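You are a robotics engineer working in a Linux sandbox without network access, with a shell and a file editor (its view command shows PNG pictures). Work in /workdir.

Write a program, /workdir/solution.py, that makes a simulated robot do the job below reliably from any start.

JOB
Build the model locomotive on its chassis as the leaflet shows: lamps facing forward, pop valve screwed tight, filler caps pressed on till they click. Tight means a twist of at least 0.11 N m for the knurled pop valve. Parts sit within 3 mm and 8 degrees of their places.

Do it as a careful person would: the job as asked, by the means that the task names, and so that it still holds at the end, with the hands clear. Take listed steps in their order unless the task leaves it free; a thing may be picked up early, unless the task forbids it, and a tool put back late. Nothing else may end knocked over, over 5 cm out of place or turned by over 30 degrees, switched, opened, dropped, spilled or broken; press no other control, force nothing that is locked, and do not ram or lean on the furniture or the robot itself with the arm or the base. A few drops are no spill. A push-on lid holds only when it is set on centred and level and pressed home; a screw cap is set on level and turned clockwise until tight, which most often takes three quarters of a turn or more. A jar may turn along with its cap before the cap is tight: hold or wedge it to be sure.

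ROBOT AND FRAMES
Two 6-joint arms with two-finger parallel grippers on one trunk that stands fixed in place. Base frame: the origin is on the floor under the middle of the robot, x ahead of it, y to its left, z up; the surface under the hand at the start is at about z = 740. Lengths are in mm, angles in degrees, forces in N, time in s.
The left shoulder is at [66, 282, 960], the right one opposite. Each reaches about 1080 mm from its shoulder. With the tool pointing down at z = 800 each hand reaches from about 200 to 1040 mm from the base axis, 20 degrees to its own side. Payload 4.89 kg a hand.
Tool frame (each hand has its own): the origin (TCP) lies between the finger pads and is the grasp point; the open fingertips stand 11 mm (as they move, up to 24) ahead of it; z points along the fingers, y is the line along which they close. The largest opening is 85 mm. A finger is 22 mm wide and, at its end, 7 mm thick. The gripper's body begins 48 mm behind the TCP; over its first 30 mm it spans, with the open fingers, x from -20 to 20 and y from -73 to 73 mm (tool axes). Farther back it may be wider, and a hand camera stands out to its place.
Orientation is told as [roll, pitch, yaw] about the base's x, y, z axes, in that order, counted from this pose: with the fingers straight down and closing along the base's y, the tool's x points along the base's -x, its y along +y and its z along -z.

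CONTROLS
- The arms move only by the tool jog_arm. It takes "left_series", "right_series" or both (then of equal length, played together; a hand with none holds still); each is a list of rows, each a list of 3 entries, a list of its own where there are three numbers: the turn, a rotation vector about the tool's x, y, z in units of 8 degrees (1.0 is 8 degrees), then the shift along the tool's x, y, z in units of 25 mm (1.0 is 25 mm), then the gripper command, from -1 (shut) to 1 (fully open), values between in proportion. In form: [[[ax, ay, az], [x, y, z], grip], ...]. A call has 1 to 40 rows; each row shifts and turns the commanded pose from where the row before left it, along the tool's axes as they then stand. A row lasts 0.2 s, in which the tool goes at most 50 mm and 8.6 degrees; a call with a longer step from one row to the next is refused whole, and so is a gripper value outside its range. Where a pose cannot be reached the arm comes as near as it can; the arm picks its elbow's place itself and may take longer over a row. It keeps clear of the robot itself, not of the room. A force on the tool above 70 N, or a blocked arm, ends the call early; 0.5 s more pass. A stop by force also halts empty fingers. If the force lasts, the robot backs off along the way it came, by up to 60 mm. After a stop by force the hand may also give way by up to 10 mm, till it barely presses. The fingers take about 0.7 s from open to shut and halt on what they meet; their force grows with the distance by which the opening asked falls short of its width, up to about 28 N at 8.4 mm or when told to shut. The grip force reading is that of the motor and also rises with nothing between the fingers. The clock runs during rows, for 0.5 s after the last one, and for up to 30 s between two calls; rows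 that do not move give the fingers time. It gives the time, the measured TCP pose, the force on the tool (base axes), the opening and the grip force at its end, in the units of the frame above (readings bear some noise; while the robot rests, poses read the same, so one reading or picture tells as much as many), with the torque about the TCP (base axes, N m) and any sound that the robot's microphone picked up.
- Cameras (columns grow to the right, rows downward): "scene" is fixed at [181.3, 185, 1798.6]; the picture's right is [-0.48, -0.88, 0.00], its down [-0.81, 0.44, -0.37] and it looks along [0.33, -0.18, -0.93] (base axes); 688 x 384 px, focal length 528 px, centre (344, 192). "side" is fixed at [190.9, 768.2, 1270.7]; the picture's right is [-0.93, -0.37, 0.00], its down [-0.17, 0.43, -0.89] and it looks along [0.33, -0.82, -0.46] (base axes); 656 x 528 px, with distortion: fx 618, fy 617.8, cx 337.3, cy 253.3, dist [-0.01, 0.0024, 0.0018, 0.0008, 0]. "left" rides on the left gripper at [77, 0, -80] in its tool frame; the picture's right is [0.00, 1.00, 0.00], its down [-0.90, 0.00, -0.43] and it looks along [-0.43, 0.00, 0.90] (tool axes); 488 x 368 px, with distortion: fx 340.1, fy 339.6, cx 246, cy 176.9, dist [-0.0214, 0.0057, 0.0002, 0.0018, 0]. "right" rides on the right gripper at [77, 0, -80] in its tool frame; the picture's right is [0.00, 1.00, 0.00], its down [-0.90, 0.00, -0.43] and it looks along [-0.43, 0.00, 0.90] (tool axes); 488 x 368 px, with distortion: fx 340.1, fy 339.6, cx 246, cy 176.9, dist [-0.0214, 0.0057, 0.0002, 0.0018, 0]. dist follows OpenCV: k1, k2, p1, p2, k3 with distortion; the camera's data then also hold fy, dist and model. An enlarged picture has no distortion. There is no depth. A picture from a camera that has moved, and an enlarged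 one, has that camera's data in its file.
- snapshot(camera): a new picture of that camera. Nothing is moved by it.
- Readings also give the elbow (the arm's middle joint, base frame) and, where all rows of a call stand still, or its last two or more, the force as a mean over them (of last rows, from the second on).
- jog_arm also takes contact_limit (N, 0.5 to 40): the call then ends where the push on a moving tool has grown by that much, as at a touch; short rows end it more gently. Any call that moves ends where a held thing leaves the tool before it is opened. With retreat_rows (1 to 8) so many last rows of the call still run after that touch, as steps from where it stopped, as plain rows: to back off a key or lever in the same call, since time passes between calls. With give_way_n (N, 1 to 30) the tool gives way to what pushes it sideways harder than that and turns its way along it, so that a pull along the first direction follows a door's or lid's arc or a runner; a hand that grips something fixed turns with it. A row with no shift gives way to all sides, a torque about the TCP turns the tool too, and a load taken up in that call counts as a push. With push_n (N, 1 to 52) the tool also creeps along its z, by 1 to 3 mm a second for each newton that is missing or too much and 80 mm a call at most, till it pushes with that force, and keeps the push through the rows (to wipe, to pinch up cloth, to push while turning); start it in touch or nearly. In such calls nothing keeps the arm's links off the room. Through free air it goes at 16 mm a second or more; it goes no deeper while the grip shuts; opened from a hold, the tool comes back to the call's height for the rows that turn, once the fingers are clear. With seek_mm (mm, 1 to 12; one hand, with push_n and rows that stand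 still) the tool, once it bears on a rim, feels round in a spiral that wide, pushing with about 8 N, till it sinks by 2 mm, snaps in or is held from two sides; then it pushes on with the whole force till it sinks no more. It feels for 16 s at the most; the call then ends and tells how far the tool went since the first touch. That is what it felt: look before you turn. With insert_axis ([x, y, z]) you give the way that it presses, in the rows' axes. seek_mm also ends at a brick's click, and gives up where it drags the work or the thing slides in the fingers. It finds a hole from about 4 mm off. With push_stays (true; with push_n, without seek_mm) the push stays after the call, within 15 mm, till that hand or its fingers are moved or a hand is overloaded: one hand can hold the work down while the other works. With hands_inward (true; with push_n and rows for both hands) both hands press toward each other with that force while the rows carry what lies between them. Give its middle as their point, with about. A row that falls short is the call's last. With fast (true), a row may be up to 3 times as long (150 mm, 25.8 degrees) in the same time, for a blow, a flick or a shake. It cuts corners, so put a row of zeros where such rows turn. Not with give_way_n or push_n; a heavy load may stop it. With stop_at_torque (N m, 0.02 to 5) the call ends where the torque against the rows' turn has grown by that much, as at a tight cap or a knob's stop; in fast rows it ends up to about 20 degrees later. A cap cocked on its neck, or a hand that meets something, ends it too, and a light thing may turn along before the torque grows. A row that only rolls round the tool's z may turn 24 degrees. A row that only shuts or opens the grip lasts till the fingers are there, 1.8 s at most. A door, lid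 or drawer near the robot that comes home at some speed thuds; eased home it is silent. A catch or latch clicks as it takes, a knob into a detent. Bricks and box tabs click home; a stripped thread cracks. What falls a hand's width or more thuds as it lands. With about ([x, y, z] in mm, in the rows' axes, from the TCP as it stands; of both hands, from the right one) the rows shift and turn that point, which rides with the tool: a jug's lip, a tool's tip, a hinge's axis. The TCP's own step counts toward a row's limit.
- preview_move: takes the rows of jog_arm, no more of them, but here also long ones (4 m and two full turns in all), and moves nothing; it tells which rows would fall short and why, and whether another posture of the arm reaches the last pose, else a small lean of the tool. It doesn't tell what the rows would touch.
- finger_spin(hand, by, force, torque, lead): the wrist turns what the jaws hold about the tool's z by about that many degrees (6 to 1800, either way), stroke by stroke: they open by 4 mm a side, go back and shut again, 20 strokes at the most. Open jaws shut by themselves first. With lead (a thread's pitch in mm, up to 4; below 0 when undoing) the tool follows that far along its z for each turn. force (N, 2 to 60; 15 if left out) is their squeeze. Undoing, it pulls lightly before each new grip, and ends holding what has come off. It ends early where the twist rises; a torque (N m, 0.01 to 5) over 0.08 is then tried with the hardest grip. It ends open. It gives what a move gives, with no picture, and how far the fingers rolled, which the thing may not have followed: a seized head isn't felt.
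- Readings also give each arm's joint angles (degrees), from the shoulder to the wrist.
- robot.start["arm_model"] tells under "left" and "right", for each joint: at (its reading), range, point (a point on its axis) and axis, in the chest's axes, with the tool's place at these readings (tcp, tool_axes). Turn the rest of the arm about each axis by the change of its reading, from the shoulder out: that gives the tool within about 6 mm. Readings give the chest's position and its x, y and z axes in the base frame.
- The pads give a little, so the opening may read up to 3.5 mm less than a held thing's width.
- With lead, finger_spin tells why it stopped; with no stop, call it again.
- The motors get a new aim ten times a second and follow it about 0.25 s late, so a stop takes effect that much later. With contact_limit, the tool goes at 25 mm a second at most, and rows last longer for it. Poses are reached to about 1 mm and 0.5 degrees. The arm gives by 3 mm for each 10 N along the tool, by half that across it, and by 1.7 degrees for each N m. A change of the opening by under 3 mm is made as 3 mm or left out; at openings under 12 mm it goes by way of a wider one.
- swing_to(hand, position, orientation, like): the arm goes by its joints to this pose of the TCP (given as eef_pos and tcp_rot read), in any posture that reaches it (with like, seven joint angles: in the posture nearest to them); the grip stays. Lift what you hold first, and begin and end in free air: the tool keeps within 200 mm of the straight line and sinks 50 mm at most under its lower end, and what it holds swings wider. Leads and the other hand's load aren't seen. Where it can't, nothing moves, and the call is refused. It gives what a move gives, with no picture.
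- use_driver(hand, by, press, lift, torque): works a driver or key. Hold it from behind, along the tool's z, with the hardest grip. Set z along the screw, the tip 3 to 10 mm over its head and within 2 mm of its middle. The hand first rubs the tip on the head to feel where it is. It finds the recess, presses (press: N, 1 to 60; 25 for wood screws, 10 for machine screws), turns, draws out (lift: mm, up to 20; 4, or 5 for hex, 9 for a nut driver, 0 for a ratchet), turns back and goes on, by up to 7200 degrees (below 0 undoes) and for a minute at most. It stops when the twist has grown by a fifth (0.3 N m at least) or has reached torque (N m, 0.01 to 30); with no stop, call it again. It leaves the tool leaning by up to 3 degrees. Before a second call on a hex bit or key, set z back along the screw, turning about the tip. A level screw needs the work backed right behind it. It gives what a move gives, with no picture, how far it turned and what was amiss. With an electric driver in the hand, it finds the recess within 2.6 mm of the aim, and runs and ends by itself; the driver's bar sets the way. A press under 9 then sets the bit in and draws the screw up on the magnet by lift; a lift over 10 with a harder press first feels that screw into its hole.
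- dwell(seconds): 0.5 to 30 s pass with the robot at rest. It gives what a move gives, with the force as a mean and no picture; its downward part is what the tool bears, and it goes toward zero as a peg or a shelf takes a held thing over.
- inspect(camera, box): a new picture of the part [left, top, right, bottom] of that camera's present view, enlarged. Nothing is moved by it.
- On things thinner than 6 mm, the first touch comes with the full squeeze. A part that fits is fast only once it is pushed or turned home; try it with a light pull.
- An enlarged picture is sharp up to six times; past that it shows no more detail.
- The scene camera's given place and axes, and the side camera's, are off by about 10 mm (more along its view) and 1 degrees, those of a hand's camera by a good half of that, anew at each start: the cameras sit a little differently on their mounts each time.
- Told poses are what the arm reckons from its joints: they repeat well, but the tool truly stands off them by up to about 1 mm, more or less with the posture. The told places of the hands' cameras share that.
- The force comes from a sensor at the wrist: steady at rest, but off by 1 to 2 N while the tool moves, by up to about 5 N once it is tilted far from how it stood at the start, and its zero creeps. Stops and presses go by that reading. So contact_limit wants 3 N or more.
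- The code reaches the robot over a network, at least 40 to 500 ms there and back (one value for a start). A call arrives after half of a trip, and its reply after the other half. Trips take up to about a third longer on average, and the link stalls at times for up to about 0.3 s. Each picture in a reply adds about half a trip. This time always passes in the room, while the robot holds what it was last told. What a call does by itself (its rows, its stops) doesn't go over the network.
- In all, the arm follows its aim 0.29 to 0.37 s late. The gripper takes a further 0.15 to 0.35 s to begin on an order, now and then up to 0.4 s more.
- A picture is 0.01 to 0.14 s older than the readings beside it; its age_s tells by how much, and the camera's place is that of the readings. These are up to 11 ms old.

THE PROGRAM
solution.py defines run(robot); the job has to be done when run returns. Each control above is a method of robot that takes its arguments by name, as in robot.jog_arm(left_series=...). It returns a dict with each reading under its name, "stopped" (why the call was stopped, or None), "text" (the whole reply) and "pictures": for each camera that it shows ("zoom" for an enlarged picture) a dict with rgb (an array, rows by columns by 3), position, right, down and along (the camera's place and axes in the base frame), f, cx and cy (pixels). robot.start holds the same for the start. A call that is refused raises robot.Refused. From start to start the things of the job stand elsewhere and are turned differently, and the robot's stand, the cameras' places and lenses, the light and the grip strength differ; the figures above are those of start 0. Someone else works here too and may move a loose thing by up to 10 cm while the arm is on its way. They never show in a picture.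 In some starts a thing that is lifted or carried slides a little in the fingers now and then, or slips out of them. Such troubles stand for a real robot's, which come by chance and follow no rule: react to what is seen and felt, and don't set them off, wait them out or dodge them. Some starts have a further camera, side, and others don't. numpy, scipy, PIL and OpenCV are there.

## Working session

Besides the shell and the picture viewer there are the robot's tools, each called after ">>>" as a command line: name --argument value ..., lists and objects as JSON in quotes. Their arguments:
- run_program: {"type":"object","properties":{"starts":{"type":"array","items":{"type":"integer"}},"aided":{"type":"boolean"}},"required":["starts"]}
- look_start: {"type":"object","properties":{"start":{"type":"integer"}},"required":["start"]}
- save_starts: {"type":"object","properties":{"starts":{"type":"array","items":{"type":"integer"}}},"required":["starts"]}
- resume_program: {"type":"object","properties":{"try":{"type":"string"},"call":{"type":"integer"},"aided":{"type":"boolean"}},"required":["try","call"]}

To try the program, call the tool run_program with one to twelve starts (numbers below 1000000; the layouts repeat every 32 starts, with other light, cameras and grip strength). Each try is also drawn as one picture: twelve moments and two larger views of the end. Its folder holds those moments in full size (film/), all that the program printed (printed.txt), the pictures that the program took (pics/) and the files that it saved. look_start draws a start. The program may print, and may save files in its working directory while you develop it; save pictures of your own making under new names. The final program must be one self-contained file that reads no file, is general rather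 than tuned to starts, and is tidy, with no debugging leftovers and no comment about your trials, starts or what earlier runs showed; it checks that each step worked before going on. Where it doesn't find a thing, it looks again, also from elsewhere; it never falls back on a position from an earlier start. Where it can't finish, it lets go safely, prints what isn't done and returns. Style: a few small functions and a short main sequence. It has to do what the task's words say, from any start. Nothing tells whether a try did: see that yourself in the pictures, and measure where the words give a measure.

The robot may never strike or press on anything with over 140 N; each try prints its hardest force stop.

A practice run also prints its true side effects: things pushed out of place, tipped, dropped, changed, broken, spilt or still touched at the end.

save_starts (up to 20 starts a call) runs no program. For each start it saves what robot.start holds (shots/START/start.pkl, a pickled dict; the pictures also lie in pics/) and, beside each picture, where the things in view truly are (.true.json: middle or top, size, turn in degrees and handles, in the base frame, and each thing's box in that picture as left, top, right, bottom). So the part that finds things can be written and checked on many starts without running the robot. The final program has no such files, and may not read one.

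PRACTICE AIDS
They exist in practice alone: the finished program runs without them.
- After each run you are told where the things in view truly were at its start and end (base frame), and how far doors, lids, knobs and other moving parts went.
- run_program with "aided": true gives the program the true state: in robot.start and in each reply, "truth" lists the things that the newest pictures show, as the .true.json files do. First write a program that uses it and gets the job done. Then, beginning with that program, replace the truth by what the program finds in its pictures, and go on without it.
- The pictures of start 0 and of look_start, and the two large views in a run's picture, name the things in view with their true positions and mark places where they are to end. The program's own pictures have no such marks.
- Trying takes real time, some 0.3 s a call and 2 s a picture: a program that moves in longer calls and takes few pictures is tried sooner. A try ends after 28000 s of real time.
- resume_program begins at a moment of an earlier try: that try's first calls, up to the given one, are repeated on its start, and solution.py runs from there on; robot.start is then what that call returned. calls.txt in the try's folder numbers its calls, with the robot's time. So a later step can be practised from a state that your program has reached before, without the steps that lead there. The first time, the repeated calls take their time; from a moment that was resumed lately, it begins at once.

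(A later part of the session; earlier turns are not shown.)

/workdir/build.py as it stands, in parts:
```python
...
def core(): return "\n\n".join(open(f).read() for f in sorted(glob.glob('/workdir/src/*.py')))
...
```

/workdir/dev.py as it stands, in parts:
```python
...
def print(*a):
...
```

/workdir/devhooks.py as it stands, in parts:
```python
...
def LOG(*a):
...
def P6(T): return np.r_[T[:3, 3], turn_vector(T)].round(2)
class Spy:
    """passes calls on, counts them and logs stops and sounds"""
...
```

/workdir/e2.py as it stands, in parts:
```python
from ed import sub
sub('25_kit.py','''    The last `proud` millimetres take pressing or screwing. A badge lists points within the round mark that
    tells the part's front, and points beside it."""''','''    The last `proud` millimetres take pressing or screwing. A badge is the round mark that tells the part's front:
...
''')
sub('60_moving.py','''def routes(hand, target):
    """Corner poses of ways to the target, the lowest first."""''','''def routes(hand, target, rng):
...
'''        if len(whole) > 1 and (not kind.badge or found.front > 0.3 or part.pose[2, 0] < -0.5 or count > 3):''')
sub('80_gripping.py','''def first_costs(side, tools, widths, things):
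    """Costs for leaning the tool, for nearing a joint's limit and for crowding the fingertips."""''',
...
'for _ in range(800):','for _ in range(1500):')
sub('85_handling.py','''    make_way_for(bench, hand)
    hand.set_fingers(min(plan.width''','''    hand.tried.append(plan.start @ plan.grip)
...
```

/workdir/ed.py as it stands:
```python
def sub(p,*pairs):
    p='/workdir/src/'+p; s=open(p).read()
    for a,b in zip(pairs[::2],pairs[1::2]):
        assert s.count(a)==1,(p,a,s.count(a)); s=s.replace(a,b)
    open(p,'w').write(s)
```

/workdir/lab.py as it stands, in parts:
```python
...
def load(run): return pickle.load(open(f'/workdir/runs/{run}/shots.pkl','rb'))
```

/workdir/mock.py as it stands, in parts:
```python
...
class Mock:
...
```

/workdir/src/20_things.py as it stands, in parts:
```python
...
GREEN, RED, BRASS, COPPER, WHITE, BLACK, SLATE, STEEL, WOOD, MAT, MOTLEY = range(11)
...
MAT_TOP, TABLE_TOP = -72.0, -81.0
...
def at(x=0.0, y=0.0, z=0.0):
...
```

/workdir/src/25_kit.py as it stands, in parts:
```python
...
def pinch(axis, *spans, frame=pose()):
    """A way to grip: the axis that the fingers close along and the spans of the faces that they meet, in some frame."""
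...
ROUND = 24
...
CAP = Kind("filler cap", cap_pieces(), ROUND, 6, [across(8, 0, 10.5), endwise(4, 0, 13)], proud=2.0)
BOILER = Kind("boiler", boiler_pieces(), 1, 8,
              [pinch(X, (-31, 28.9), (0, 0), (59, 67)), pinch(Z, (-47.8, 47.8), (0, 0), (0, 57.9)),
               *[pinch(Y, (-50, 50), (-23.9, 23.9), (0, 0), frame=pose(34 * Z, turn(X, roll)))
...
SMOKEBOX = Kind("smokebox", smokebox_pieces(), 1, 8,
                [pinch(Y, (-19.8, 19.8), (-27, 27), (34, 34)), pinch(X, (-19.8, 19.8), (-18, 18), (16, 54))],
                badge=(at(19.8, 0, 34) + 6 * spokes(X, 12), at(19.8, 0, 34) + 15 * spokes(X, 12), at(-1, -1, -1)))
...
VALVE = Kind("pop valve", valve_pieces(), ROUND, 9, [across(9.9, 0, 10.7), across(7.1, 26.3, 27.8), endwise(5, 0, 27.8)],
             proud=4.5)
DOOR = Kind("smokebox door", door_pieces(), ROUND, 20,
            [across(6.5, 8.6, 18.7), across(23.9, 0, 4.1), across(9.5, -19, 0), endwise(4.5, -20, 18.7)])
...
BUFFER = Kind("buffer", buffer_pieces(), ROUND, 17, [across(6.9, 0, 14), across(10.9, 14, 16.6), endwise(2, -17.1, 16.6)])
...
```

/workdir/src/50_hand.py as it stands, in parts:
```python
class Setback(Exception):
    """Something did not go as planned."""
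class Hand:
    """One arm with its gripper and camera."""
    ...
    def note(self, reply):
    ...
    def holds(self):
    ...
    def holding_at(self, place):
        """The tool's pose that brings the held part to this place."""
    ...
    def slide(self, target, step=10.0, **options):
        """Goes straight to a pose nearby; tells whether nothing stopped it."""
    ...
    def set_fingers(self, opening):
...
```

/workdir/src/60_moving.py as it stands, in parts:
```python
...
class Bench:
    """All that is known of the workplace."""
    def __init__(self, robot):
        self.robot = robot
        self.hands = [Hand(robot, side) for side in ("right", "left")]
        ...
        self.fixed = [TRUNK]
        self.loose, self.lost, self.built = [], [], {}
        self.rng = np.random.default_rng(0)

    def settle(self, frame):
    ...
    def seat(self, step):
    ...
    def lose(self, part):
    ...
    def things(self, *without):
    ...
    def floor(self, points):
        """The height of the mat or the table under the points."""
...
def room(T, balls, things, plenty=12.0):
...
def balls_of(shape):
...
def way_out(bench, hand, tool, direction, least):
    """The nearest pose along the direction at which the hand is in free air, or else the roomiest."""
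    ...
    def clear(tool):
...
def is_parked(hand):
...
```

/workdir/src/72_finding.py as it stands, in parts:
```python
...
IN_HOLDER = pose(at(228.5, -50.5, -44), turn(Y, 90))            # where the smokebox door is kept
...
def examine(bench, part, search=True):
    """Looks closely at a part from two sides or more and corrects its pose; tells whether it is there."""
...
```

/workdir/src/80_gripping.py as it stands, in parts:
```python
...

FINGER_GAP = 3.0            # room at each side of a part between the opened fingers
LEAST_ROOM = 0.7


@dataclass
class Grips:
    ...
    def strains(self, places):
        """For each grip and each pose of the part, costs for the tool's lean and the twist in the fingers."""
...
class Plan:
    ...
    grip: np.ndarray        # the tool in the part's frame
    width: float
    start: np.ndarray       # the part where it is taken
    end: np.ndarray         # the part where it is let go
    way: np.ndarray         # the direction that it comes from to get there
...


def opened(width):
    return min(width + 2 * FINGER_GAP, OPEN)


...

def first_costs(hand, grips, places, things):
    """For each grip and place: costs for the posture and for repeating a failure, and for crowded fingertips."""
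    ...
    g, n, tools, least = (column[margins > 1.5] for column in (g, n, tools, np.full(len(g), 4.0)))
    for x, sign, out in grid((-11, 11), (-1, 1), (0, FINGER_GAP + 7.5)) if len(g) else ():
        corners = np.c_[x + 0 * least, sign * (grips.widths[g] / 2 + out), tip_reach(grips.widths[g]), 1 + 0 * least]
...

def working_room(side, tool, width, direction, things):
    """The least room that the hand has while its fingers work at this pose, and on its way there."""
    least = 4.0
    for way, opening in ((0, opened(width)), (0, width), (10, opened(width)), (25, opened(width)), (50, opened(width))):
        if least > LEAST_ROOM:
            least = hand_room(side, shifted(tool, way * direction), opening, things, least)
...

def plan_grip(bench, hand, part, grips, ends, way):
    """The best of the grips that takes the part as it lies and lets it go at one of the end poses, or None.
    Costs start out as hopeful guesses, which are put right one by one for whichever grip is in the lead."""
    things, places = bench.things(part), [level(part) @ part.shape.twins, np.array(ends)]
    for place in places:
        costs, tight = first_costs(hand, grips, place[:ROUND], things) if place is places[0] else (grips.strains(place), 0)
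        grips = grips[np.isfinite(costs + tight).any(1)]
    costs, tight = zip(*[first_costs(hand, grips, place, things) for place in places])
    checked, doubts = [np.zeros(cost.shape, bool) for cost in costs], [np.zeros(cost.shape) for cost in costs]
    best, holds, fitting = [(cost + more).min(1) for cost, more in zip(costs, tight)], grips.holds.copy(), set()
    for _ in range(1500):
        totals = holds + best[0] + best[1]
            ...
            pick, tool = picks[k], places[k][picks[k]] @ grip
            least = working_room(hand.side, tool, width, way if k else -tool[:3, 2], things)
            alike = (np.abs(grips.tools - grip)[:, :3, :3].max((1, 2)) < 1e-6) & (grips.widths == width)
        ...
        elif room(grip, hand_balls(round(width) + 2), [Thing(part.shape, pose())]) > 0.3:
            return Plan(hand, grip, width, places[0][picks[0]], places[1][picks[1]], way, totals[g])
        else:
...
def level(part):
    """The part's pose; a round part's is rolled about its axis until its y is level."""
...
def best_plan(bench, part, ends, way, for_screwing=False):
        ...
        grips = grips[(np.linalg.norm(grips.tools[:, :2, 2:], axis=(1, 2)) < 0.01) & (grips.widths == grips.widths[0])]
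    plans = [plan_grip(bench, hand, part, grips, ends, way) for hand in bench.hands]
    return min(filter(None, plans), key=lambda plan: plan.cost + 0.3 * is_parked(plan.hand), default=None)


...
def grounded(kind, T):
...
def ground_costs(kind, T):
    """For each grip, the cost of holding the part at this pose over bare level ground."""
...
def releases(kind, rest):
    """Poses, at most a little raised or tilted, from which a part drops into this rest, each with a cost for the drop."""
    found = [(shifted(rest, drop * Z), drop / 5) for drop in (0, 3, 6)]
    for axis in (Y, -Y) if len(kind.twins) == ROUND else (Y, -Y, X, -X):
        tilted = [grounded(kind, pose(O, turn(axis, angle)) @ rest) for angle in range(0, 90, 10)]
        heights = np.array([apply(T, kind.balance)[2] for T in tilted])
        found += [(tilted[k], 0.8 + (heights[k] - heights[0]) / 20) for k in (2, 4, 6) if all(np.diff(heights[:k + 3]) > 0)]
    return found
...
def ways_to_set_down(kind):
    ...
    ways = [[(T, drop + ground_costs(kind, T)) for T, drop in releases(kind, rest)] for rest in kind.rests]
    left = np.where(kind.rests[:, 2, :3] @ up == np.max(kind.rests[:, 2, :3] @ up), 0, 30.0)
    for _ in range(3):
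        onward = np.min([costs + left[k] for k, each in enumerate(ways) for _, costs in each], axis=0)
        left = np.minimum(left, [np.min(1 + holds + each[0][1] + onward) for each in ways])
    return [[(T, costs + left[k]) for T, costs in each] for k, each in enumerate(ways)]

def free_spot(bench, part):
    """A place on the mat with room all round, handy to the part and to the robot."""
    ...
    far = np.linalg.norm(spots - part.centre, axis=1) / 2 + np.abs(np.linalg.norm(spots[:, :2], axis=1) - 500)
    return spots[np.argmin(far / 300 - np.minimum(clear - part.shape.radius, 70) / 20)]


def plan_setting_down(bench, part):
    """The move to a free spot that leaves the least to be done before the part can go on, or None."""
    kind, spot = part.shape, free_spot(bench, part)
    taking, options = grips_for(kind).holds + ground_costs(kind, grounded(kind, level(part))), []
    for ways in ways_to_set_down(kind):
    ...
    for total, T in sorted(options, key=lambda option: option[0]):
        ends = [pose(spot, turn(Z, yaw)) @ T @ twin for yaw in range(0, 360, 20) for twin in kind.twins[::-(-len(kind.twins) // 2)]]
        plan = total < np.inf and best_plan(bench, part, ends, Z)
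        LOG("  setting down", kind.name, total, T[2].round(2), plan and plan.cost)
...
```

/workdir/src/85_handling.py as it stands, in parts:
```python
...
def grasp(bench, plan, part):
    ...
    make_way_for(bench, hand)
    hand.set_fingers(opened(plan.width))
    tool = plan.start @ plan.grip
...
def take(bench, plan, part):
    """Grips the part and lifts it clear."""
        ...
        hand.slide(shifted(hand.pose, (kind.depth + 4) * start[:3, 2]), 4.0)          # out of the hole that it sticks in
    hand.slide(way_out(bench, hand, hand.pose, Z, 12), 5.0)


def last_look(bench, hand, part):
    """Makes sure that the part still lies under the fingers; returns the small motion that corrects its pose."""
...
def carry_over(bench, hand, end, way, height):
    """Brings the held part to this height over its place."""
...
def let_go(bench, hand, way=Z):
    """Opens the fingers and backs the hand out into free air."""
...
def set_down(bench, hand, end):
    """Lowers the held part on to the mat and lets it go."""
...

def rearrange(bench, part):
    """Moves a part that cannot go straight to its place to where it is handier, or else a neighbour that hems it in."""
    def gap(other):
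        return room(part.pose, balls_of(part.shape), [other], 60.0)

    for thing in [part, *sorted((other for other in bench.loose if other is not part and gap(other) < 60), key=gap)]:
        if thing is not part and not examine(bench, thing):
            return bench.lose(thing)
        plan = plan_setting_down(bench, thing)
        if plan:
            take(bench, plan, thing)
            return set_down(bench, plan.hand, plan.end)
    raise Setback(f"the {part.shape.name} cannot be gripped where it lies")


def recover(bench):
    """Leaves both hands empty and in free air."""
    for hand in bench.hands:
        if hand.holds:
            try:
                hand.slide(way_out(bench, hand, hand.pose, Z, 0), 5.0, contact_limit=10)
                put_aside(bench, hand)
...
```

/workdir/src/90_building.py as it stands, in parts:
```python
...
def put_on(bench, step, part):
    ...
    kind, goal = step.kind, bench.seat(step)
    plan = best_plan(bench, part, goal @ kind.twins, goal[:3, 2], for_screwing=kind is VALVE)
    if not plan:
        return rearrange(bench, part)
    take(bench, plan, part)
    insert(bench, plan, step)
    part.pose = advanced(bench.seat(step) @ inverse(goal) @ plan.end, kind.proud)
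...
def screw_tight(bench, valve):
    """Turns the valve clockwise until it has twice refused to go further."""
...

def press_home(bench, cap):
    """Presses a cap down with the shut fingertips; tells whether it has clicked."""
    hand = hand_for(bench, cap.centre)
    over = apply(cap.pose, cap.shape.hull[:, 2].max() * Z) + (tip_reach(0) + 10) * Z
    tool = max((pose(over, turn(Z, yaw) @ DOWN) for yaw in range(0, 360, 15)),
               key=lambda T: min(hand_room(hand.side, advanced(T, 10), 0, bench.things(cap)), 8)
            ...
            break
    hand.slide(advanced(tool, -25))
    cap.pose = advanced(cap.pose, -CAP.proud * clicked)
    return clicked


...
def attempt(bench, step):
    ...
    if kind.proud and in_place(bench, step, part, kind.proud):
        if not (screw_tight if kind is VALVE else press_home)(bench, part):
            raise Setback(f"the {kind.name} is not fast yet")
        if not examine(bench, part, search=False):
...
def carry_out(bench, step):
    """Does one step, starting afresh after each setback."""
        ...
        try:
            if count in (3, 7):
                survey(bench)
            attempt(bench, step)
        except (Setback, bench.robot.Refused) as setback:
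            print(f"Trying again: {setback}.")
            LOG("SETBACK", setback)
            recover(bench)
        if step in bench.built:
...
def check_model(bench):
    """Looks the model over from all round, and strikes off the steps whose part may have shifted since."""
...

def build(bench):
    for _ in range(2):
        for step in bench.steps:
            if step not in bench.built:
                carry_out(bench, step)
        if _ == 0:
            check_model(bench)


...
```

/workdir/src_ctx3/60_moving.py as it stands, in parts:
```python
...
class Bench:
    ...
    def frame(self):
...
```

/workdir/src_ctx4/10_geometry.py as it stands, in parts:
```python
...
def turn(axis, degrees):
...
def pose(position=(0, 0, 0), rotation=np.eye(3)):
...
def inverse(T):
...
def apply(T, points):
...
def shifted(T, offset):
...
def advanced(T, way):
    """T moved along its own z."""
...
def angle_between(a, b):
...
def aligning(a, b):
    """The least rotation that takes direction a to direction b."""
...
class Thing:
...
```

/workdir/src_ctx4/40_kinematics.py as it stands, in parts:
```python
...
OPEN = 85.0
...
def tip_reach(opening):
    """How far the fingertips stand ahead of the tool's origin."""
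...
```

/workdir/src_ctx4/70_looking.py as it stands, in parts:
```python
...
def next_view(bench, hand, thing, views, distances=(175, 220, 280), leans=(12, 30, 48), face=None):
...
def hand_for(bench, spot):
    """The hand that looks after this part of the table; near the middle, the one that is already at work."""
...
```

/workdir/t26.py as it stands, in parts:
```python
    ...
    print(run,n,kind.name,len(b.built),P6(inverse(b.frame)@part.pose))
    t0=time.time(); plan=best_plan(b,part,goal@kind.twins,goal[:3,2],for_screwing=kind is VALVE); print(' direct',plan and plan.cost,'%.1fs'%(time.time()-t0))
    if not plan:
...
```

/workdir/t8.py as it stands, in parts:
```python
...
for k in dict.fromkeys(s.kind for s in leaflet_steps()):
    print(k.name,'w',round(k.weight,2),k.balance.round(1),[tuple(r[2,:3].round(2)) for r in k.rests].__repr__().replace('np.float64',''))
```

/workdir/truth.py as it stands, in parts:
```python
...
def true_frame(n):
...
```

```bash
cd /workdir; export OMP_NUM_THREADS=1 OPENBLAS_NUM_THREADS=1; python3 - <<'E'
from ed import sub
sub('25_kit.py','pinch(Z, (-47.8, 47.8), (0, 0), (0, 57.9))','pinch(Z, (-16, 6), (0, 0), (0, 57.9))')
sub('80_gripping.py',
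'''FINGER_GAP = 3.0            # room at each side of a part between the opened fingers
''','''USUAL_GAP, NARROW_GAP = 3.0, 1.4        # room at each side of a part between the opened fingers
''',
'''    width: float
    start: np.ndarray ''','''    width: float
    opening: float          # of the fingers on their way to the part
    start: np.ndarray ''',
'''def opened(width):
    return min(width + 2 * FINGER_GAP, OPEN)
''','''def opened(width, gap=USUAL_GAP):
    return min(width + 2 * gap, OPEN)
''',
'''def first_costs(hand, grips, places, things):''','''def first_costs(hand, grips, places, gap, things):''',
'''(0, FINGER_GAP + 7.5))''','''(0, gap + 7.5))''',
'''def working_room(side, tool, width, direction, things):''','''def working_room(side, tool, width, gap, direction, things):''',
'''    least = 4.0
    for way, opening in ((0, opened(width)), (0, width), (10, opened(width)), (25, opened(width)), (50, opened(width))):
''','''    least, wide = 4.0, opened(width, gap)
    for way, opening in ((0, wide), (0, width), (10, wide), (25, wide), (50, wide)):
''',
'''def plan_grip(bench, hand, part, grips, ends, way):''','''def plan_grip(bench, hand, part, grips, gap, ends, way):''',
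'''    things, places = bench.things(part), [level(part) @ part.shape.twins, np.array(ends)]
    for place in places:
        costs, tight = first_costs(hand, grips, place[:ROUND], things) if place is places[0] else (grips.strains(place), 0)
        grips = grips[np.isfinite(costs + tight).any(1)]
    costs, tight = zip(*[first_costs(hand, grips, place, things) for place in places])
''','''    things, places, spaces = bench.things(part), [level(part) @ part.shape.twins, np.array(ends)], (gap, USUAL_GAP)
    grips = grips[np.isfinite(grips.strains(places[1])).any(1)]
    grips = grips[np.isfinite(sum(first_costs(hand, grips, places[0], gap, things))).any(1)]
    costs, tight = zip(*[first_costs(hand, grips, places[k], spaces[k], things) for k in (0, 1)])
''',
'''    best, holds, fitting = [(cost + more).min(1) for cost, more in zip(costs, tight)], grips.holds.copy(), set()
''','''    best, holds = [(cost + more).min(1) for cost, more in zip(costs, tight)], grips.holds + (USUAL_GAP - gap) / 2
''',
'''working_room(hand.side, tool, width, way if k''','''working_room(hand.side, tool, width, spaces[k], way if k''',
'''Plan(hand, grip, width, places[0]''','''Plan(hand, grip, width, opened(width, gap), places[0]''',
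'''    plans = [plan_grip(bench, hand, part, grips, ends, way) for hand in bench.hands]
    return min(filter(None, plans), key=lambda plan: plan.cost + 0.3 * is_parked(plan.hand), default=None)
''','''    plans = [plan_grip(bench, hand, part, grips, gap, ends, way) for hand in bench.hands for gap in (USUAL_GAP, NARROW_GAP)]
    return min(filter(None, plans), key=lambda plan: plan.cost + 0.3 * is_parked(plan.hand), default=None)
''',
'''    """Poses, at most a little raised or tilted, from which a part drops into this rest, each with a cost for the drop."""
    found = [(shifted(rest, drop * Z), drop / 5) for drop in (0, 3, 6)]
    for axis in (Y, -Y) if len(kind.twins) == ROUND else (Y, -Y, X, -X):
        tilted = [grounded(kind, pose(O, turn(axis, angle)) @ rest) for angle in range(0, 90, 10)]
        heights = np.array([apply(T, kind.balance)[2] for T in tilted])
''','''    """Poses, a little raised or tilted at most, from which a part drops into this rest, each with a cost for the drop."""
    found = [(shifted(rest, drop * Z), drop / 5) for drop in (0, 3, 6)]
    for axis in (Y, -Y) if len(kind.twins) == ROUND else (Y, -Y, X, -X):
        tilted = [grounded(kind, pose(O, turn(axis, angle)) @ rest) for angle in range(0, 90, 10)]
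        heights = np.array([apply(T, kind.balance)[2] for T in tilted])
        if heights[2] < heights[0] - 1:
            return []                   # it would not stay standing
''',
'''    left = np.where(kind.rests[:, 2, :3] @ up == np.max(kind.rests[:, 2, :3] @ up), 0, 30.0)
    for _ in range(3):
        onward = np.min([costs + left[k] for k, each in enumerate(ways) for _, costs in each], axis=0)
        left = np.minimum(left, [np.min(1 + holds + each[0][1] + onward) for each in ways])
''','''    takings = np.array([holds + ground_costs(kind, rest) for rest in kind.rests])
    left = np.where(kind.rests[:, 2, :3] @ up == np.max(kind.rests[:, 2, :3] @ up), 0, 30.0)
    for _ in range(3):
        onward = np.min([costs + left[k] for k, each in enumerate(ways) for _, costs in each], axis=0)
        left = np.minimum(left, 1 + (takings + onward).min(1))
''')
sub('85_handling.py','hand.set_fingers(opened(plan.width))','hand.set_fingers(plan.opening)')
sub('90_building.py','goal[:3, 2], for_screwing=kind is VALVE)','goal[:3, 2])')
E
python3 t25.py | sed 's/np.float64//g'; sed -i 's/,for_screwing=kind is VALVE//' t26.py; DEVLOG=/dev/null python3 t26.py
```

```text
boiler 5004 0.5s
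     [0.   0.93 0.36] total 2.9 -> rest [0. 0. 1.] via [0. 0. 1.] drop 0 w 47.8 hold 1.7 leans [(29.0), (40.0)]
     [ 0.   -0.93  0.36] total 2.9 -> rest [0. 0. 1.] via [0. 0. 1.] drop 0 w 47.8 hold 1.7 leans [(29.0), (40.0)]
     [ 0.    1.   -0.07] total 6.3 -> rest [0.   0.93 0.36] via [0.   0.93 0.36] drop 0 w 57.9 hold 1.8 leans [(4.0), (21.0)]
     [ 0.   -1.   -0.09] total 6.3 -> rest [ 0.   -0.93  0.36] via [ 0.   -0.93  0.36] drop 0 w 57.9 hold 1.8 leans [(5.0), (21.0)]
     [ 0.    0.87 -0.49] total 6.7 -> rest [0.   0.93 0.36] via [0.   0.93 0.36] drop 0 w 57.9 hold 2.1 leans [(30.0), (21.0)]
     [0. 0. 1.] total 1.5 -> rest [0. 0. 1.] via [0. 0. 1.] drop 0 w 47.8 hold 1.5 leans [(0.0), (0.0)]
     [ 0.09  0.   -1.  ] total 6.6 -> rest [1. 0. 0.] via [1. 0. 0.] drop 0 w 47.8 hold 1.3 leans [(25.0), (60.0)]
     [-1.  0.  0.] total 2.8 -> rest [0. 0. 1.] via [0. 0. 1.] drop 0 w 47.8 hold 1.3 leans [(60.0), (30.0)]
     [1. 0. 0.] total 2.8 -> rest [0. 0. 1.] via [0. 0. 1.] drop 0 w 47.8 hold 1.3 leans [(60.0), (30.0)]
coal bunker 4404 0.3s
     [-1.  0.  0.] total 5.6 -> rest [0. 0. 1.] via [ 0.   -0.64  0.77] drop 0 w 35.0 hold 1.4 leans [(30.0), (71.0)]
     [1. 0. 0.] total inf -> rest [-1.  0.  0.] via [-1.  0.  0.] drop -0 w 7.6 hold 3.2 leans [(90.0), (90.0)]
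     [0. 0. 1.] total 1.0 -> rest [0. 0. 1.] via [0. 0. 1.] drop 0 w 21.4 hold 1.0 leans [(0.0), (0.0)]
     [ 0. -1.  0.] total 2.6 -> rest [0. 0. 1.] via [0. 0. 1.] drop 0 w 21.4 hold 1.1 leans [(60.0), (30.0)]
     [0. 1. 0.] total 2.6 -> rest [0. 0. 1.] via [0. 0. 1.] drop 0 w 21.4 hold 1.1 leans [(60.0), (30.0)]
cab front 1516 0.2s
     [ 1.    0.   -0.05] total 7.8 -> rest [0. 1. 0.] via [0. 1. 0.] drop 0 w 9.0 hold 2.0 leans [(15.0), (75.0)]
     [0. 0. 1.] total 1.0 -> rest [0. 0. 1.] via [0. 0. 1.] drop 0 w 7.6 hold 1.0 leans [(0.0), (0.0)]
     [0. 1. 0.] total 2.6 -> rest [0. 0. 1.] via [0. 0. 1.] drop 0 w 7.6 hold 0.8 leans [(60.0), (30.0)]
cab roof 1784 0.2s
     [0. 0. 1.] total 0.8 -> rest [0. 0. 1.] via [0. 0. 1.] drop 0 w 29.6 hold 0.8 leans [(0.0), (0.0)]
     [ 0.  0. -1.] total 7.2 -> rest [0. 0. 1.] via [0.   0.87 0.5 ] drop 0 w 67.6 hold 1.8 leans [(60.0), (60.0)]
     [1. 0. 0.] total 2.7 -> rest [0. 0. 1.] via [0. 0. 1.] drop 0 w 29.6 hold 1.1 leans [(60.0), (30.0)]
     [ 0. -1.  0.] total 2.6 -> rest [0. 0. 1.] via [0. 0. 1.] drop 0 w 21.6 hold 1.1 leans [(60.0), (30.0)]
side tank 3481 0.3s
     [0. 1. 0.] total 5.7 -> rest [0. 0. 1.] via [-0.64  0.    0.77] drop 0 w 29.8 hold 1.4 leans [(30.0), (71.0)]
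     [0. 0. 1.] total 0.9 -> rest [0. 0. 1.] via [0. 0. 1.] drop 0 w 23.6 hold 0.9 leans [(0.0), (0.0)]
     [-0.   0.6 -0.8] total 6.3 -> rest [1. 0. 0.] via [1. 0. 0.] drop 0 w 23.6 hold 1.2 leans [(55.0), (45.0)]
     [ 0.  0. -1.] total 5.9 -> rest [1. 0. 0.] via [1. 0. 0.] drop 0 w 23.6 hold 1.0 leans [(30.0), (60.0)]
     [1. 0. 0.] total 2.5 -> rest [0. 0. 1.] via [0. 0. 1.] drop 0 w 23.6 hold 1.0 leans [(60.0), (30.0)]
smokebox 5948 0.3s
     [-1.  0.  0.] total 2.3 -> rest [0. 0. 1.] via [0. 0. 1.] drop 0 w 54.0 hold 1.0 leans [(45.0), (45.0)]
     [1. 0. 0.] total 2.3 -> rest [0. 0. 1.] via [0. 0. 1.] drop 0 w 54.0 hold 1.0 leans [(45.0), (45.0)]
     [0.   0.92 0.39] total 1.7 -> rest [0. 0. 1.] via [0. 0. 1.] drop 0 w 39.6 hold 0.9 leans [(37.0), (30.0)]
     [ 0.   -0.92  0.39] total 1.7 -> rest [0. 0. 1.] via [0. 0. 1.] drop 0 w 39.6 hold 0.9 leans [(37.0), (30.0)]
     [ 0.    1.   -0.04] total 2.4 -> rest [0. 0. 1.] via [0. 0. 1.] drop 0 w 39.6 hold 0.9 leans [(47.0), (45.0)]
     [-0.   -1.   -0.04] total 2.4 -> rest [0. 0. 1.] via [0. 0. 1.] drop 0 w 39.6 hold 0.9 leans [(47.0), (45.0)]
     [-0.    0.88 -0.48] total 3.3 -> rest [0. 0. 1.] via [0. 0. 1.] drop 0 w 39.6 hold 0.9 leans [(59.0), (60.0)]
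     [-0.   -0.88 -0.48] total 3.3 -> rest [0. 0. 1.] via [0. 0. 1.] drop 0 w 39.6 hold 0.9 leans [(59.0), (60.0)]
     [0. 0. 1.] total 0.9 -> rest [0. 0. 1.] via [0. 0. 1.] drop 0 w 39.6 hold 0.9 leans [(0.0), (0.0)]
     [ 0.  0. -1.] total 5.1 -> rest [ 0.   -0.92  0.39] via [ 0.  -0.8 -0.6] drop 0 w 39.6 hold 0.9 leans [(30.0), (23.0)]
smokebox door 3633 0.8s
     [ 0.64  0.   -0.77] total 2.8 -> rest [0.8 0.  0.6] via [0.96 0.   0.29] drop 0 w 19.0 hold 1.1 leans [(35.0), (32.0)]
     [ 0.  0. -1.] total 4.0 -> rest [0.8 0.  0.6] via [0.96 0.   0.29] drop 0 w 19.0 hold 1.1 leans [(60.0), (47.0)]
     [0.8 0.  0.6] total 1.8 -> rest [0.8 0.  0.6] via [0.8 0.  0.6] drop 0 w 47.8 hold 1.8 leans [(7.0), (7.0)]
     [0. 0. 1.] total 2.2 -> rest [0.8 0.  0.6] via [0.8 0.  0.6] drop 0 w 13.0 hold 1.6 leans [(15.0), (38.0)]
gas tank 2166 0.4s
     [1. 0. 0.] total 3.0 -> rest [0. 0. 1.] via [0. 0. 1.] drop 0 w 22.0 hold 1.3 leans [(30.0), (60.0)]
     [0. 0. 1.] total 0.7 -> rest [0. 0. 1.] via [0. 0. 1.] drop 0 w 22.0 hold 0.7 leans [(0.0), (0.0)]
     [ 0.  0. -1.] total 6.3 -> rest [1. 0. 0.] via [ 0.5   0.   -0.87] drop 0 w 22.0 hold 0.7 leans [(15.0), (15.0)]
dome 2486 0.4s
     [0. 0. 1.] total 1.1 -> rest [0. 0. 1.] via [0. 0. 1.] drop 0 w 28.0 hold 1.1 leans [(0.0), (0.0)]
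     [1. 0. 0.] total 3.1 -> rest [0. 0. 1.] via [-0.34  0.    0.94] drop 0 w 28.0 hold 1.3 leans [(30.0), (40.0)]
chimney 2336 0.4s
     [ 1.    0.   -0.01] total 2.9 -> rest [0. 0. 1.] via [0. 0. 1.] drop 0 w 17.6 hold 1.3 leans [(31.0), (60.0)]
     [ 0.  0. -1.] total 6.7 -> rest [ 1.    0.   -0.01] via [ 1.    0.   -0.01] drop 0 w 17.6 hold 1.3 leans [(60.0), (29.0)]
     [0. 0. 1.] total 2.3 -> rest [0. 0. 1.] via [0. 0. 1.] drop 0 w 23.0 hold 2.3 leans [(0.0), (0.0)]
pop valve 3466 0.7s
     [0. 0. 1.] total 1.7 -> rest [0. 0. 1.] via [0. 0. 1.] drop 0 w 19.8 hold 1.5 leans [(0.0), (0.0)]
     [1. 0. 0.] total 4.3 -> rest [0. 0. 1.] via [0.34 0.   0.94] drop 0 w 19.8 hold 2.0 leans [(15.0), (55.0)]
     [ 0.  0. -1.] total 8.0 -> rest [1. 0. 0.] via [ 0.77  0.   -0.64] drop 0 w 19.8 hold 1.1 leans [(30.0), (20.0)]
buffer 3228 0.7s
     [0.97 0.   0.23] total 1.8 -> rest [0.97 0.   0.23] via [0.97 0.   0.23] drop -0 w 13.8 hold 1.8 leans [(2.0), (2.0)]
     [ 0.  0. -1.] total 3.2 -> rest [0.97 0.   0.23] via [ 0.89  0.   -0.45] drop 0 w 13.8 hold 1.3 leans [(15.0), (48.0)]
     [0. 0. 1.] total 3.7 -> rest [0.97 0.   0.23] via [0.6 0.  0.8] drop 0 w 21.8 hold 2.1 leans [(15.0), (22.0)]
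lamp 14212 0.5s
     [ 0. -1.  0.] total 3.4 -> rest [0. 0. 1.] via [ 0.   -0.34  0.94] drop 0 w 17.9 hold 1.5 leans [(30.0), (40.0)]
     [0. 1. 0.] total 3.4 -> rest [0. 0. 1.] via [0.   0.34 0.94] drop 0 w 17.9 hold 1.5 leans [(30.0), (40.0)]
     [1. 0. 0.] total 2.7 -> rest [0. 0. 1.] via [0. 0. 1.] drop 0 w 15.8 hold 1.1 leans [(45.0), (45.0)]
     [-1.  0.  0.] total 2.5 -> rest [0. 0. 1.] via [0. 0. 1.] drop 0 w 15.8 hold 1.2 leans [(45.0), (45.0)]
     [0. 0. 1.] total 0.8 -> rest [0. 0. 1.] via [0. 0. 1.] drop 0 w 15.8 hold 0.8 leans [(0.0), (0.0)]
     [-0.8 -0.6  0. ] total 4.6 -> rest [0. 0. 1.] via [-0.34  0.    0.94] drop 0 w 15.8 hold 1.9 leans [(40.0), (55.0)]
     [-0.79  0.62 -0.  ] total 4.7 -> rest [0. 0. 1.] via [-0.34  0.    0.94] drop 0 w 15.8 hold 1.9 leans [(41.0), (55.0)]
     [ 0.71  0.   -0.71] total 4.7 -> rest [0. 0. 1.] via [0.34 0.   0.94] drop 0 w 15.8 hold 1.4 leans [(60.0), (55.0)]
     [ 0.  0. -1.] total 5.5 -> rest [-1.  0.  0.] via [-0.5   0.   -0.87] drop 0 w 15.8 hold 0.8 leans [(15.0), (15.0)]
filler cap 2648 0.7s
     [0. 0. 1.] total 1.7 -> rest [0. 0. 1.] via [0. 0. 1.] drop 0 w 16.0 hold 1.5 leans [(0.0), (0.0)]
     [ 0.  0. -1.] total 10.9 -> rest [1. 0. 0.] via [1. 0. 0.] drop 6 w 16.0 hold 2.1 leans [(60.0), (30.0)]
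     [1. 0. 0.] total 4.8 -> rest [0. 0. 1.] via [-0.34  0.    0.94] drop 0 w 16.0 hold 2.2 leans [(60.0), (10.0)]
     [ 0.66  0.   -0.75] total 8.6 -> rest [1. 0. 0.] via [1. 0. 0.] drop 3 w 16.0 hold 1.4 leans [(19.0), (30.0)]
017_start1 252 pop valve 6 [-55.91 -92.74 -62.51 -15.91 -86.81 -22.27]
 direct None 0.8s
 setdown 1.454892619928389 4.4s
    left 27.8 [np.float64(15.0), np.float64(0.0)] [-139.99 -136.1   -62.15   69.33   69.25  -69.33]
017_start4 223 pop valve 8 [-140.09  -85.07  -61.04  -41.     86.07  -58.51]
 direct 7.153082531664609 1.2s
    left 14.2 [np.float64(21.0), np.float64(75.0)] [-22.12   0.3   59.7   -0.     0.   134.94]
017_start3 248 buffer 14 [ 217.09 -122.05  -64.33   73.3    44.11  -81.76]
 direct None 0.6s
 setdown 5.551924586988466 1.5s
    right 13.8 [np.float64(13.0), np.float64(13.0)] [320.    14.76 -64.62  59.37 -59.36  75.08]
017_start13 252 chimney 6 [319.54 116.87 -68.79 -70.02 -69.24 -70.34]
 direct 3.23389642514228 0.4s
    right 17.6 [np.float64(15.0), np.float64(75.0)] [81.12 -0.04 62.4   0.   -0.   90.08]
```

```bash
cd /workdir; export OMP_NUM_THREADS=1 OPENBLAS_NUM_THREADS=1; python3 - <<'E'
from ed import sub
sub('80_gripping.py',
'''    plans = [plan_grip(bench, hand, part, grips, gap, ends, way) for hand in bench.hands for gap in (USUAL_GAP, NARROW_GAP)]
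    return min(filter(None, plans), key=lambda plan: plan.cost + 0.3 * is_parked(plan.hand), default=None)
''','''    plans = []
    for gap in (USUAL_GAP, NARROW_GAP):
        if all(plan.cost > AWKWARD for plan in plans):
            plans += filter(None, [plan_grip(bench, hand, part, grips, gap, ends, way) for hand in bench.hands])
    return min(plans, key=lambda plan: plan.cost + 0.3 * is_parked(plan.hand), default=None)
''',
'''LEAST_ROOM = 0.7
''','''LEAST_ROOM = 0.7
AWKWARD = 3.6                           # the cost from which a plan is worth some effort to avoid
''',
'''    return spots[np.argmin(far / 300 - np.minimum(clear - part.shape.radius, 70) / 20)]
''','''    return spots[np.argmin(far / 300 - np.minimum(clear - part.shape.radius, 70) / 20 + bench.rng.random(len(far)) / 4)]
''',
'''        ends = [pose(spot, turn(Z, yaw)) @ T @ twin for yaw in range(0, 360, 20) for twin in kind.twins[::-(-len(kind.twins) // 2)]]
''','''        ends = [pose(spot, turn(Z, yaw)) @ T @ twin for yaw in range(0, 360, 20) for twin in kind.twins[::step]]
''',
'''    kind, spot = part.shape, free_spot(bench, part)
''','''    kind, spot, step = part.shape, free_spot(bench, part), 2 if len(part.shape.twins) == ROUND else 1
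''')
E
grep -n "twins\[::" src/*.py
```

```text
src/80_gripping.py:219:        ends = [pose(spot, turn(Z, yaw)) @ T @ twin for yaw in range(0, 360, 20) for twin in kind.twins[::step]]
```

```bash
cd /workdir; export OMP_NUM_THREADS=1 OPENBLAS_NUM_THREADS=1; python3 - <<'E'
from ed import sub
sub('80_gripping.py',
'for twin in kind.twins[::step]]','for twin in halves]',
'''    kind, spot, step = part.shape, free_spot(bench, part), 2 if len(part.shape.twins) == ROUND else 1
''','''    kind, spot, halves = part.shape, free_spot(bench, part), part.shape.twins[::max(len(part.shape.twins) // 2, 1)]
''')
sub('85_handling.py',
'''def rearrange(bench, part):
    """Moves a part that cannot go straight to its place to where it is handier, or else a neighbour that hems it in."""
    def gap(other):
        return room(part.pose, balls_of(part.shape), [other], 60.0)

    for thing in [part, *sorted((other for other in bench.loose if other is not part and gap(other) < 60), key=gap)]:
        if thing is not part and not examine(bench, thing):
            return bench.lose(thing)
        plan = plan_setting_down(bench, thing)
        if plan:
            take(bench, plan, thing)
            return set_down(bench, plan.hand, plan.end)
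    raise Setback(f"the {part.shape.name} cannot be gripped where it lies")
''','''def rearrange(bench, part, most=np.inf):
    """Moves a part to where it lies handier, if that costs no more than so much; tells whether it did."""
    plan = plan_setting_down(bench, part)
    if not plan or plan.cost > most:
        return False
    take(bench, plan, part)
    set_down(bench, plan.hand, plan.end)
    bench.moves += 1
    return True


def clear_round(bench, part):
    """Moves away the nearest neighbour that hems the part in."""
    def gap(other):
        return room(part.pose, balls_of(part.shape), [other], 60.0)

    for other in sorted((other for other in bench.loose if other is not part and gap(other) < 60), key=gap):
        if not examine(bench, other):
            return bench.lose(other)
        if rearrange(bench, other):
            return None
    raise Setback(f"the {part.shape.name} cannot be gripped where it lies")
''',
'''    hand.slide(way_out(bench, hand, hand.pose, Z, 12), 5.0)

''','''    hand.slide(way_out(bench, hand, hand.pose, Z, 12), 5.0)
    LOG("  weight", kind.name, kind.weight, hand.note(bench.robot.dwell(seconds=0.5))["text"][:0], hand.force)

''')
sub('60_moving.py','''        self.rng = np.random.default_rng(0)
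''','''        self.moves = 0                              # how often parts were rearranged for the step in hand
        self.rng = np.random.default_rng(0)
''')
sub('90_building.py',
'''    if not plan:
        return rearrange(bench, part)
    take(bench, plan, part)
''','''    cost = plan.cost if plan else np.inf
    if cost > AWKWARD + bench.moves and rearrange(bench, part, cost):
        return
    if not plan:
        return clear_round(bench, part)
    take(bench, plan, part)
''',
'''def press_home(bench, cap):
    """Presses a cap down with the shut fingertips; tells whether it has clicked."""
    hand = hand_for(bench, cap.centre)
    over = apply(cap.pose, cap.shape.hull[:, 2].max() * Z) + (tip_reach(0) + 10) * Z
''','''def press_home(bench, cap, seat):
    """Presses a cap down with the shut fingertips; tells whether it has clicked, or is felt to be fully down."""
    hand, reach = hand_for(bench, cap.centre), cap.shape.hull[:, 2].max() + tip_reach(0)
    over = cap.pose[:3, 3] + (reach + 10) * Z
''',
'''    hand.slide(advanced(tool, -25))
    cap.pose = advanced(cap.pose, -CAP.proud * clicked)
    return clicked
''','''    home = clicked or hand.pose[2, 3] - reach < seat[2, 3] - 0.3
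    hand.slide(advanced(tool, -25))
    cap.pose = shifted(cap.pose, home * (seat - cap.pose)[2, 3] * Z)
    return home
''',
'''        if not (screw_tight if kind is VALVE else press_home)(bench, part):
''','''        if not (screw_tight(bench, part) if kind is VALVE else press_home(bench, part, bench.seat(step))):
''',
'''    for hand in bench.hands:
        hand.tried.clear()
    for count in range(12):
''','''    bench.moves = 0
    for hand in bench.hands:
        hand.tried.clear()
    for count in range(14):
''',
'''            if count in (3, 7):
''','''            if count in (5, 9):
''',
'''        except (Setback, bench.robot.Refused) as setback:
            print(f"Trying again: {setback}.")
            LOG("SETBACK", setback)
''','''        except (Setback, ValueError, bench.robot.Refused) as setback:
            print(f"Trying again: {setback}.")
            LOG("SETBACK", setback, traceback.format_exc() if isinstance(setback, ValueError) else "")
''',
'''    for _ in range(2):
        for step in bench.steps:
            if step not in bench.built:
                carry_out(bench, step)
        if _ == 0:
            check_model(bench)
''','''    """Carries out the steps that are still to do, in the leaflet's order."""
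    for step in bench.steps:
        if step not in bench.built:
            carry_out(bench, step)
''',
'''        build(bench)
    except (Setback, robot.Refused) as setback:
''','''        build(bench)
        check_model(bench)
        build(bench)
    except (Setback, ValueError, robot.Refused) as setback:
''')
E
python3 build.py dev; cat > sim.py <<'E'
"""planning statistics on random scenes, with ideal sight and physics"""
import core,sys
from core import *
exec(open('scene.py').read())
G=core.__dict__
class Dummy:
    index=0
    def __init__(s,h): s.eye=(h.pose@h.mount)[:3,3]
Hand.view=lambda s,p=None: Dummy(s)
def examine_(bench,part,search=True):
    hand=hand_for(bench,part.centre); vs=[]
    for k in range(2): vs.append(next_view(bench,hand,part,vs,face=part.pose[:3,0] if part.shape.badge and vs and part.pose[2,0]>-.5 else None))
    return True
G['examine']=examine_; G['last_look']=lambda b,h,p: pose(); G['check_grip']=lambda b,h: None; G['find_seat']=lambda b,h,s: b.seat(s); G['survey']=lambda b: None
_sf=Hand.set_fingers
W=[0]
def sf(s,o):
    s.robot._r.held[s.side]=W[0] if o==0 else 0; W[0]=0; _sf(s,o)
Hand.set_fingers=sf
_g=grasp; COSTS=[]
def g_(b,plan,part):
    COSTS.append((part.shape.name,round(float(plan.cost),1),int(plan.opening-plan.width<5)))
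    hand=plan.hand; old=Hand.set_fingers
    def sf2(s,o):
        if o==0: W[0]=plan.width
        old(s,o)
    Hand.set_fingers=sf2
    try: return _g(b,plan,part)
    finally: Hand.set_fingers=old
G['grasp']=g_
_sd=set_down
def sd_(b,hand,end):
    part=hand.load[0]; kind=part.shape
    carry_over(b,hand,end,Z,4); hand.slide(hand.holding_at(end),5.); let_go(b,hand)
    up=end[2,:3]; best=None
    for rest in kind.rests:
        for T,c in releases(kind,rest):
            for tw in kind.twins:
                a=angle_between((T@tw)[2,:3],up)+c*.01
                if best is None or a<best[0]: best=a,rest@tw
    R=aligning(end[:3,:3]@best[1][2,:3],Z)@end[:3,:3]; T=grounded(kind,pose(O,R)); c=apply(end,kind.centre)
    part.pose=shifted(T,at(*(c-apply(T,kind.centre))[:2],b.floor(c)))
G['set_down']=sd_
def spin(**k): m.st['text']='rose to the torque'; return dict(m.st)
def scene(seed):
    rng=np.random.default_rng(seed); global m
    m=Mock(int(rng.integers(16))); m.finger_spin=spin; m.dwell=lambda **k: dict(m.st,text=''); m.st['heard']=None
    b=Bench(Spy(m)); b.settle(true_frame(int(rng.integers(16))))
    for h in b.hands: h.clicked=True
    for s in sorted(b.steps,key=lambda s:-s.kind.radius):
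        kind=s.kind
        if kind is DOOR and rng.random()<.5: b.loose.append(Thing(kind,b.frame@IN_HOLDER)); continue
        up=max(kind.rests,key=lambda r:r[2,2])
        rest=up if (kind.radius>35 or kind is SMOKEBOX or rng.random()<.4) and kind not in (DOOR,BUFFER) else min(kind.rests,key=lambda r:apply(r,kind.balance)[2]+rng.random()*float(os.environ.get('WILD',6))+99*(r is up or abs(r[2,2])>.99)*(rng.random()<.8))
        gap=rng.choice([1,4,8,15]) if kind.radius<35 and rest is not up else 15
        while 1:
            spot=apply(b.frame,at(rng.uniform(-340,340),rng.uniform(-180,95),MAT_TOP)); T=pose(spot,turn(Z,rng.uniform(0,360)))@rest
            r=room(shifted(T,.5*Z),balls_of(kind),[t for t in b.things() if t.shape.colours[0]!=MAT and t.shape.half[0]<500],40.)
            if r>gap and (r<25 or rng.random()<.5): break
        b.loose.append(Thing(kind,T))
    return b
_ph=press_home
def ph(b,cap,seat):
    b.hands[0].clicked=True; return _ph(b,cap,seat)
G['press_home']=ph
_st=screw_tight
def st(b,v):
    r=_st(b,v); v.pose=shifted(v.pose,-VALVE.proud*Z); return r
G['screw_tight']=st
if __name__=='__main__':
  for seed in map(int,sys.argv[1:]):
    t0=time.time(); b=scene(seed); COSTS.clear(); print('--- scene',seed,P6(b.frame),flush=True)
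    for step in b.steps:
        try: carry_out(b,step)
        except Setback as e:
            p=min([p for p in b.loose if p.shape is step.kind],key=lambda p:np.linalg.norm(p.centre-b.seat(step)[:3,3]),default=None)
            print('FAILED',e,p and (P6(inverse(b.frame)@p.pose),p.pose[2,:3]))
            if p: p.pose=b.seat(step); b.loose.remove(p); b.built[step]=p
    print('   %.0fs'%(time.time()-t0),'grasps',len(COSTS),'costly',[c for c in COSTS if c[1]>3.6 or c[2]],flush=True)
E
(DEVLOG=/tmp/sim0.log timeout 550 python3 sim.py 0 1 2 3 4 5 > o1.txt 2>&1 &  DEVLOG=/tmp/sim1.log timeout 550 python3 sim.py 10 11 12 13 14 15 > o2.txt 2>&1; wait); uniq -c o1.txt; uniq -c o2.txt
```

```text
2091 lines
      1 --- scene 0 [580. -80. 821.   0.   0. -90.]
      1    66s grasps 25 costly [('filler cap', 3.9, 0), ('filler cap', 4.0, 0)]
      1 --- scene 1 [580. -30. 821.   0.   0. -90.]
     14 Trying again: the lamp cannot be gripped where it lies.
      1 FAILED the lamp could not be put on (array([-68.29,  85.78, -64.1 ,  49.81, -93.37, -93.37]), array([0., 1., 0.]))
      1    236s grasps 20 costly [('filler cap', 6.4, 1), ('filler cap', 4.1, 0)]
      1 --- scene 2 [580. -30. 821.   0.   0. -90.]
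      1 --- scene 10 [630. -30. 821.   0.   0. -90.]
      1    77s grasps 27 costly [('filler cap', 4.4, 0), ('lamp', 4.2, 0)]
      1 --- scene 11 [785.  35. 821.   0.   0. -45.]
      1 FAILED the filler cap could not be put on (array([203.73,  54.68, -64.07, -42.89, -82.39, -42.89]), array([1., 0., 0.]))
      3 Trying again: no free way for the hand.
      1 Could not set the part down neatly: no free way for the hand.
      1 Traceback (most recent call last):
      1   File "/workdir/sim.py", line 74, in <module>
      1     try: carry_out(b,step)
      1          ~~~~~~~~~^^^^^^^^
      1   File "<string>", line 1990, in carry_out
      1   File "<string>", line 1965, in attempt
      1   File "<string>", line 1445, in find_part
      1   File "<string>", line 1414, in look_around
      1   File "<string>", line 1208, in overlook
      1   File "<string>", line 943, in quarters
      1   File "<string>", line 2070, in _saved_view
      1   File "<string>", line 946, in view_of
      1   File "<string>", line 2059, in __getattr__
      1 AttributeError: 'Mock' object has no attribute 'inspect'
```

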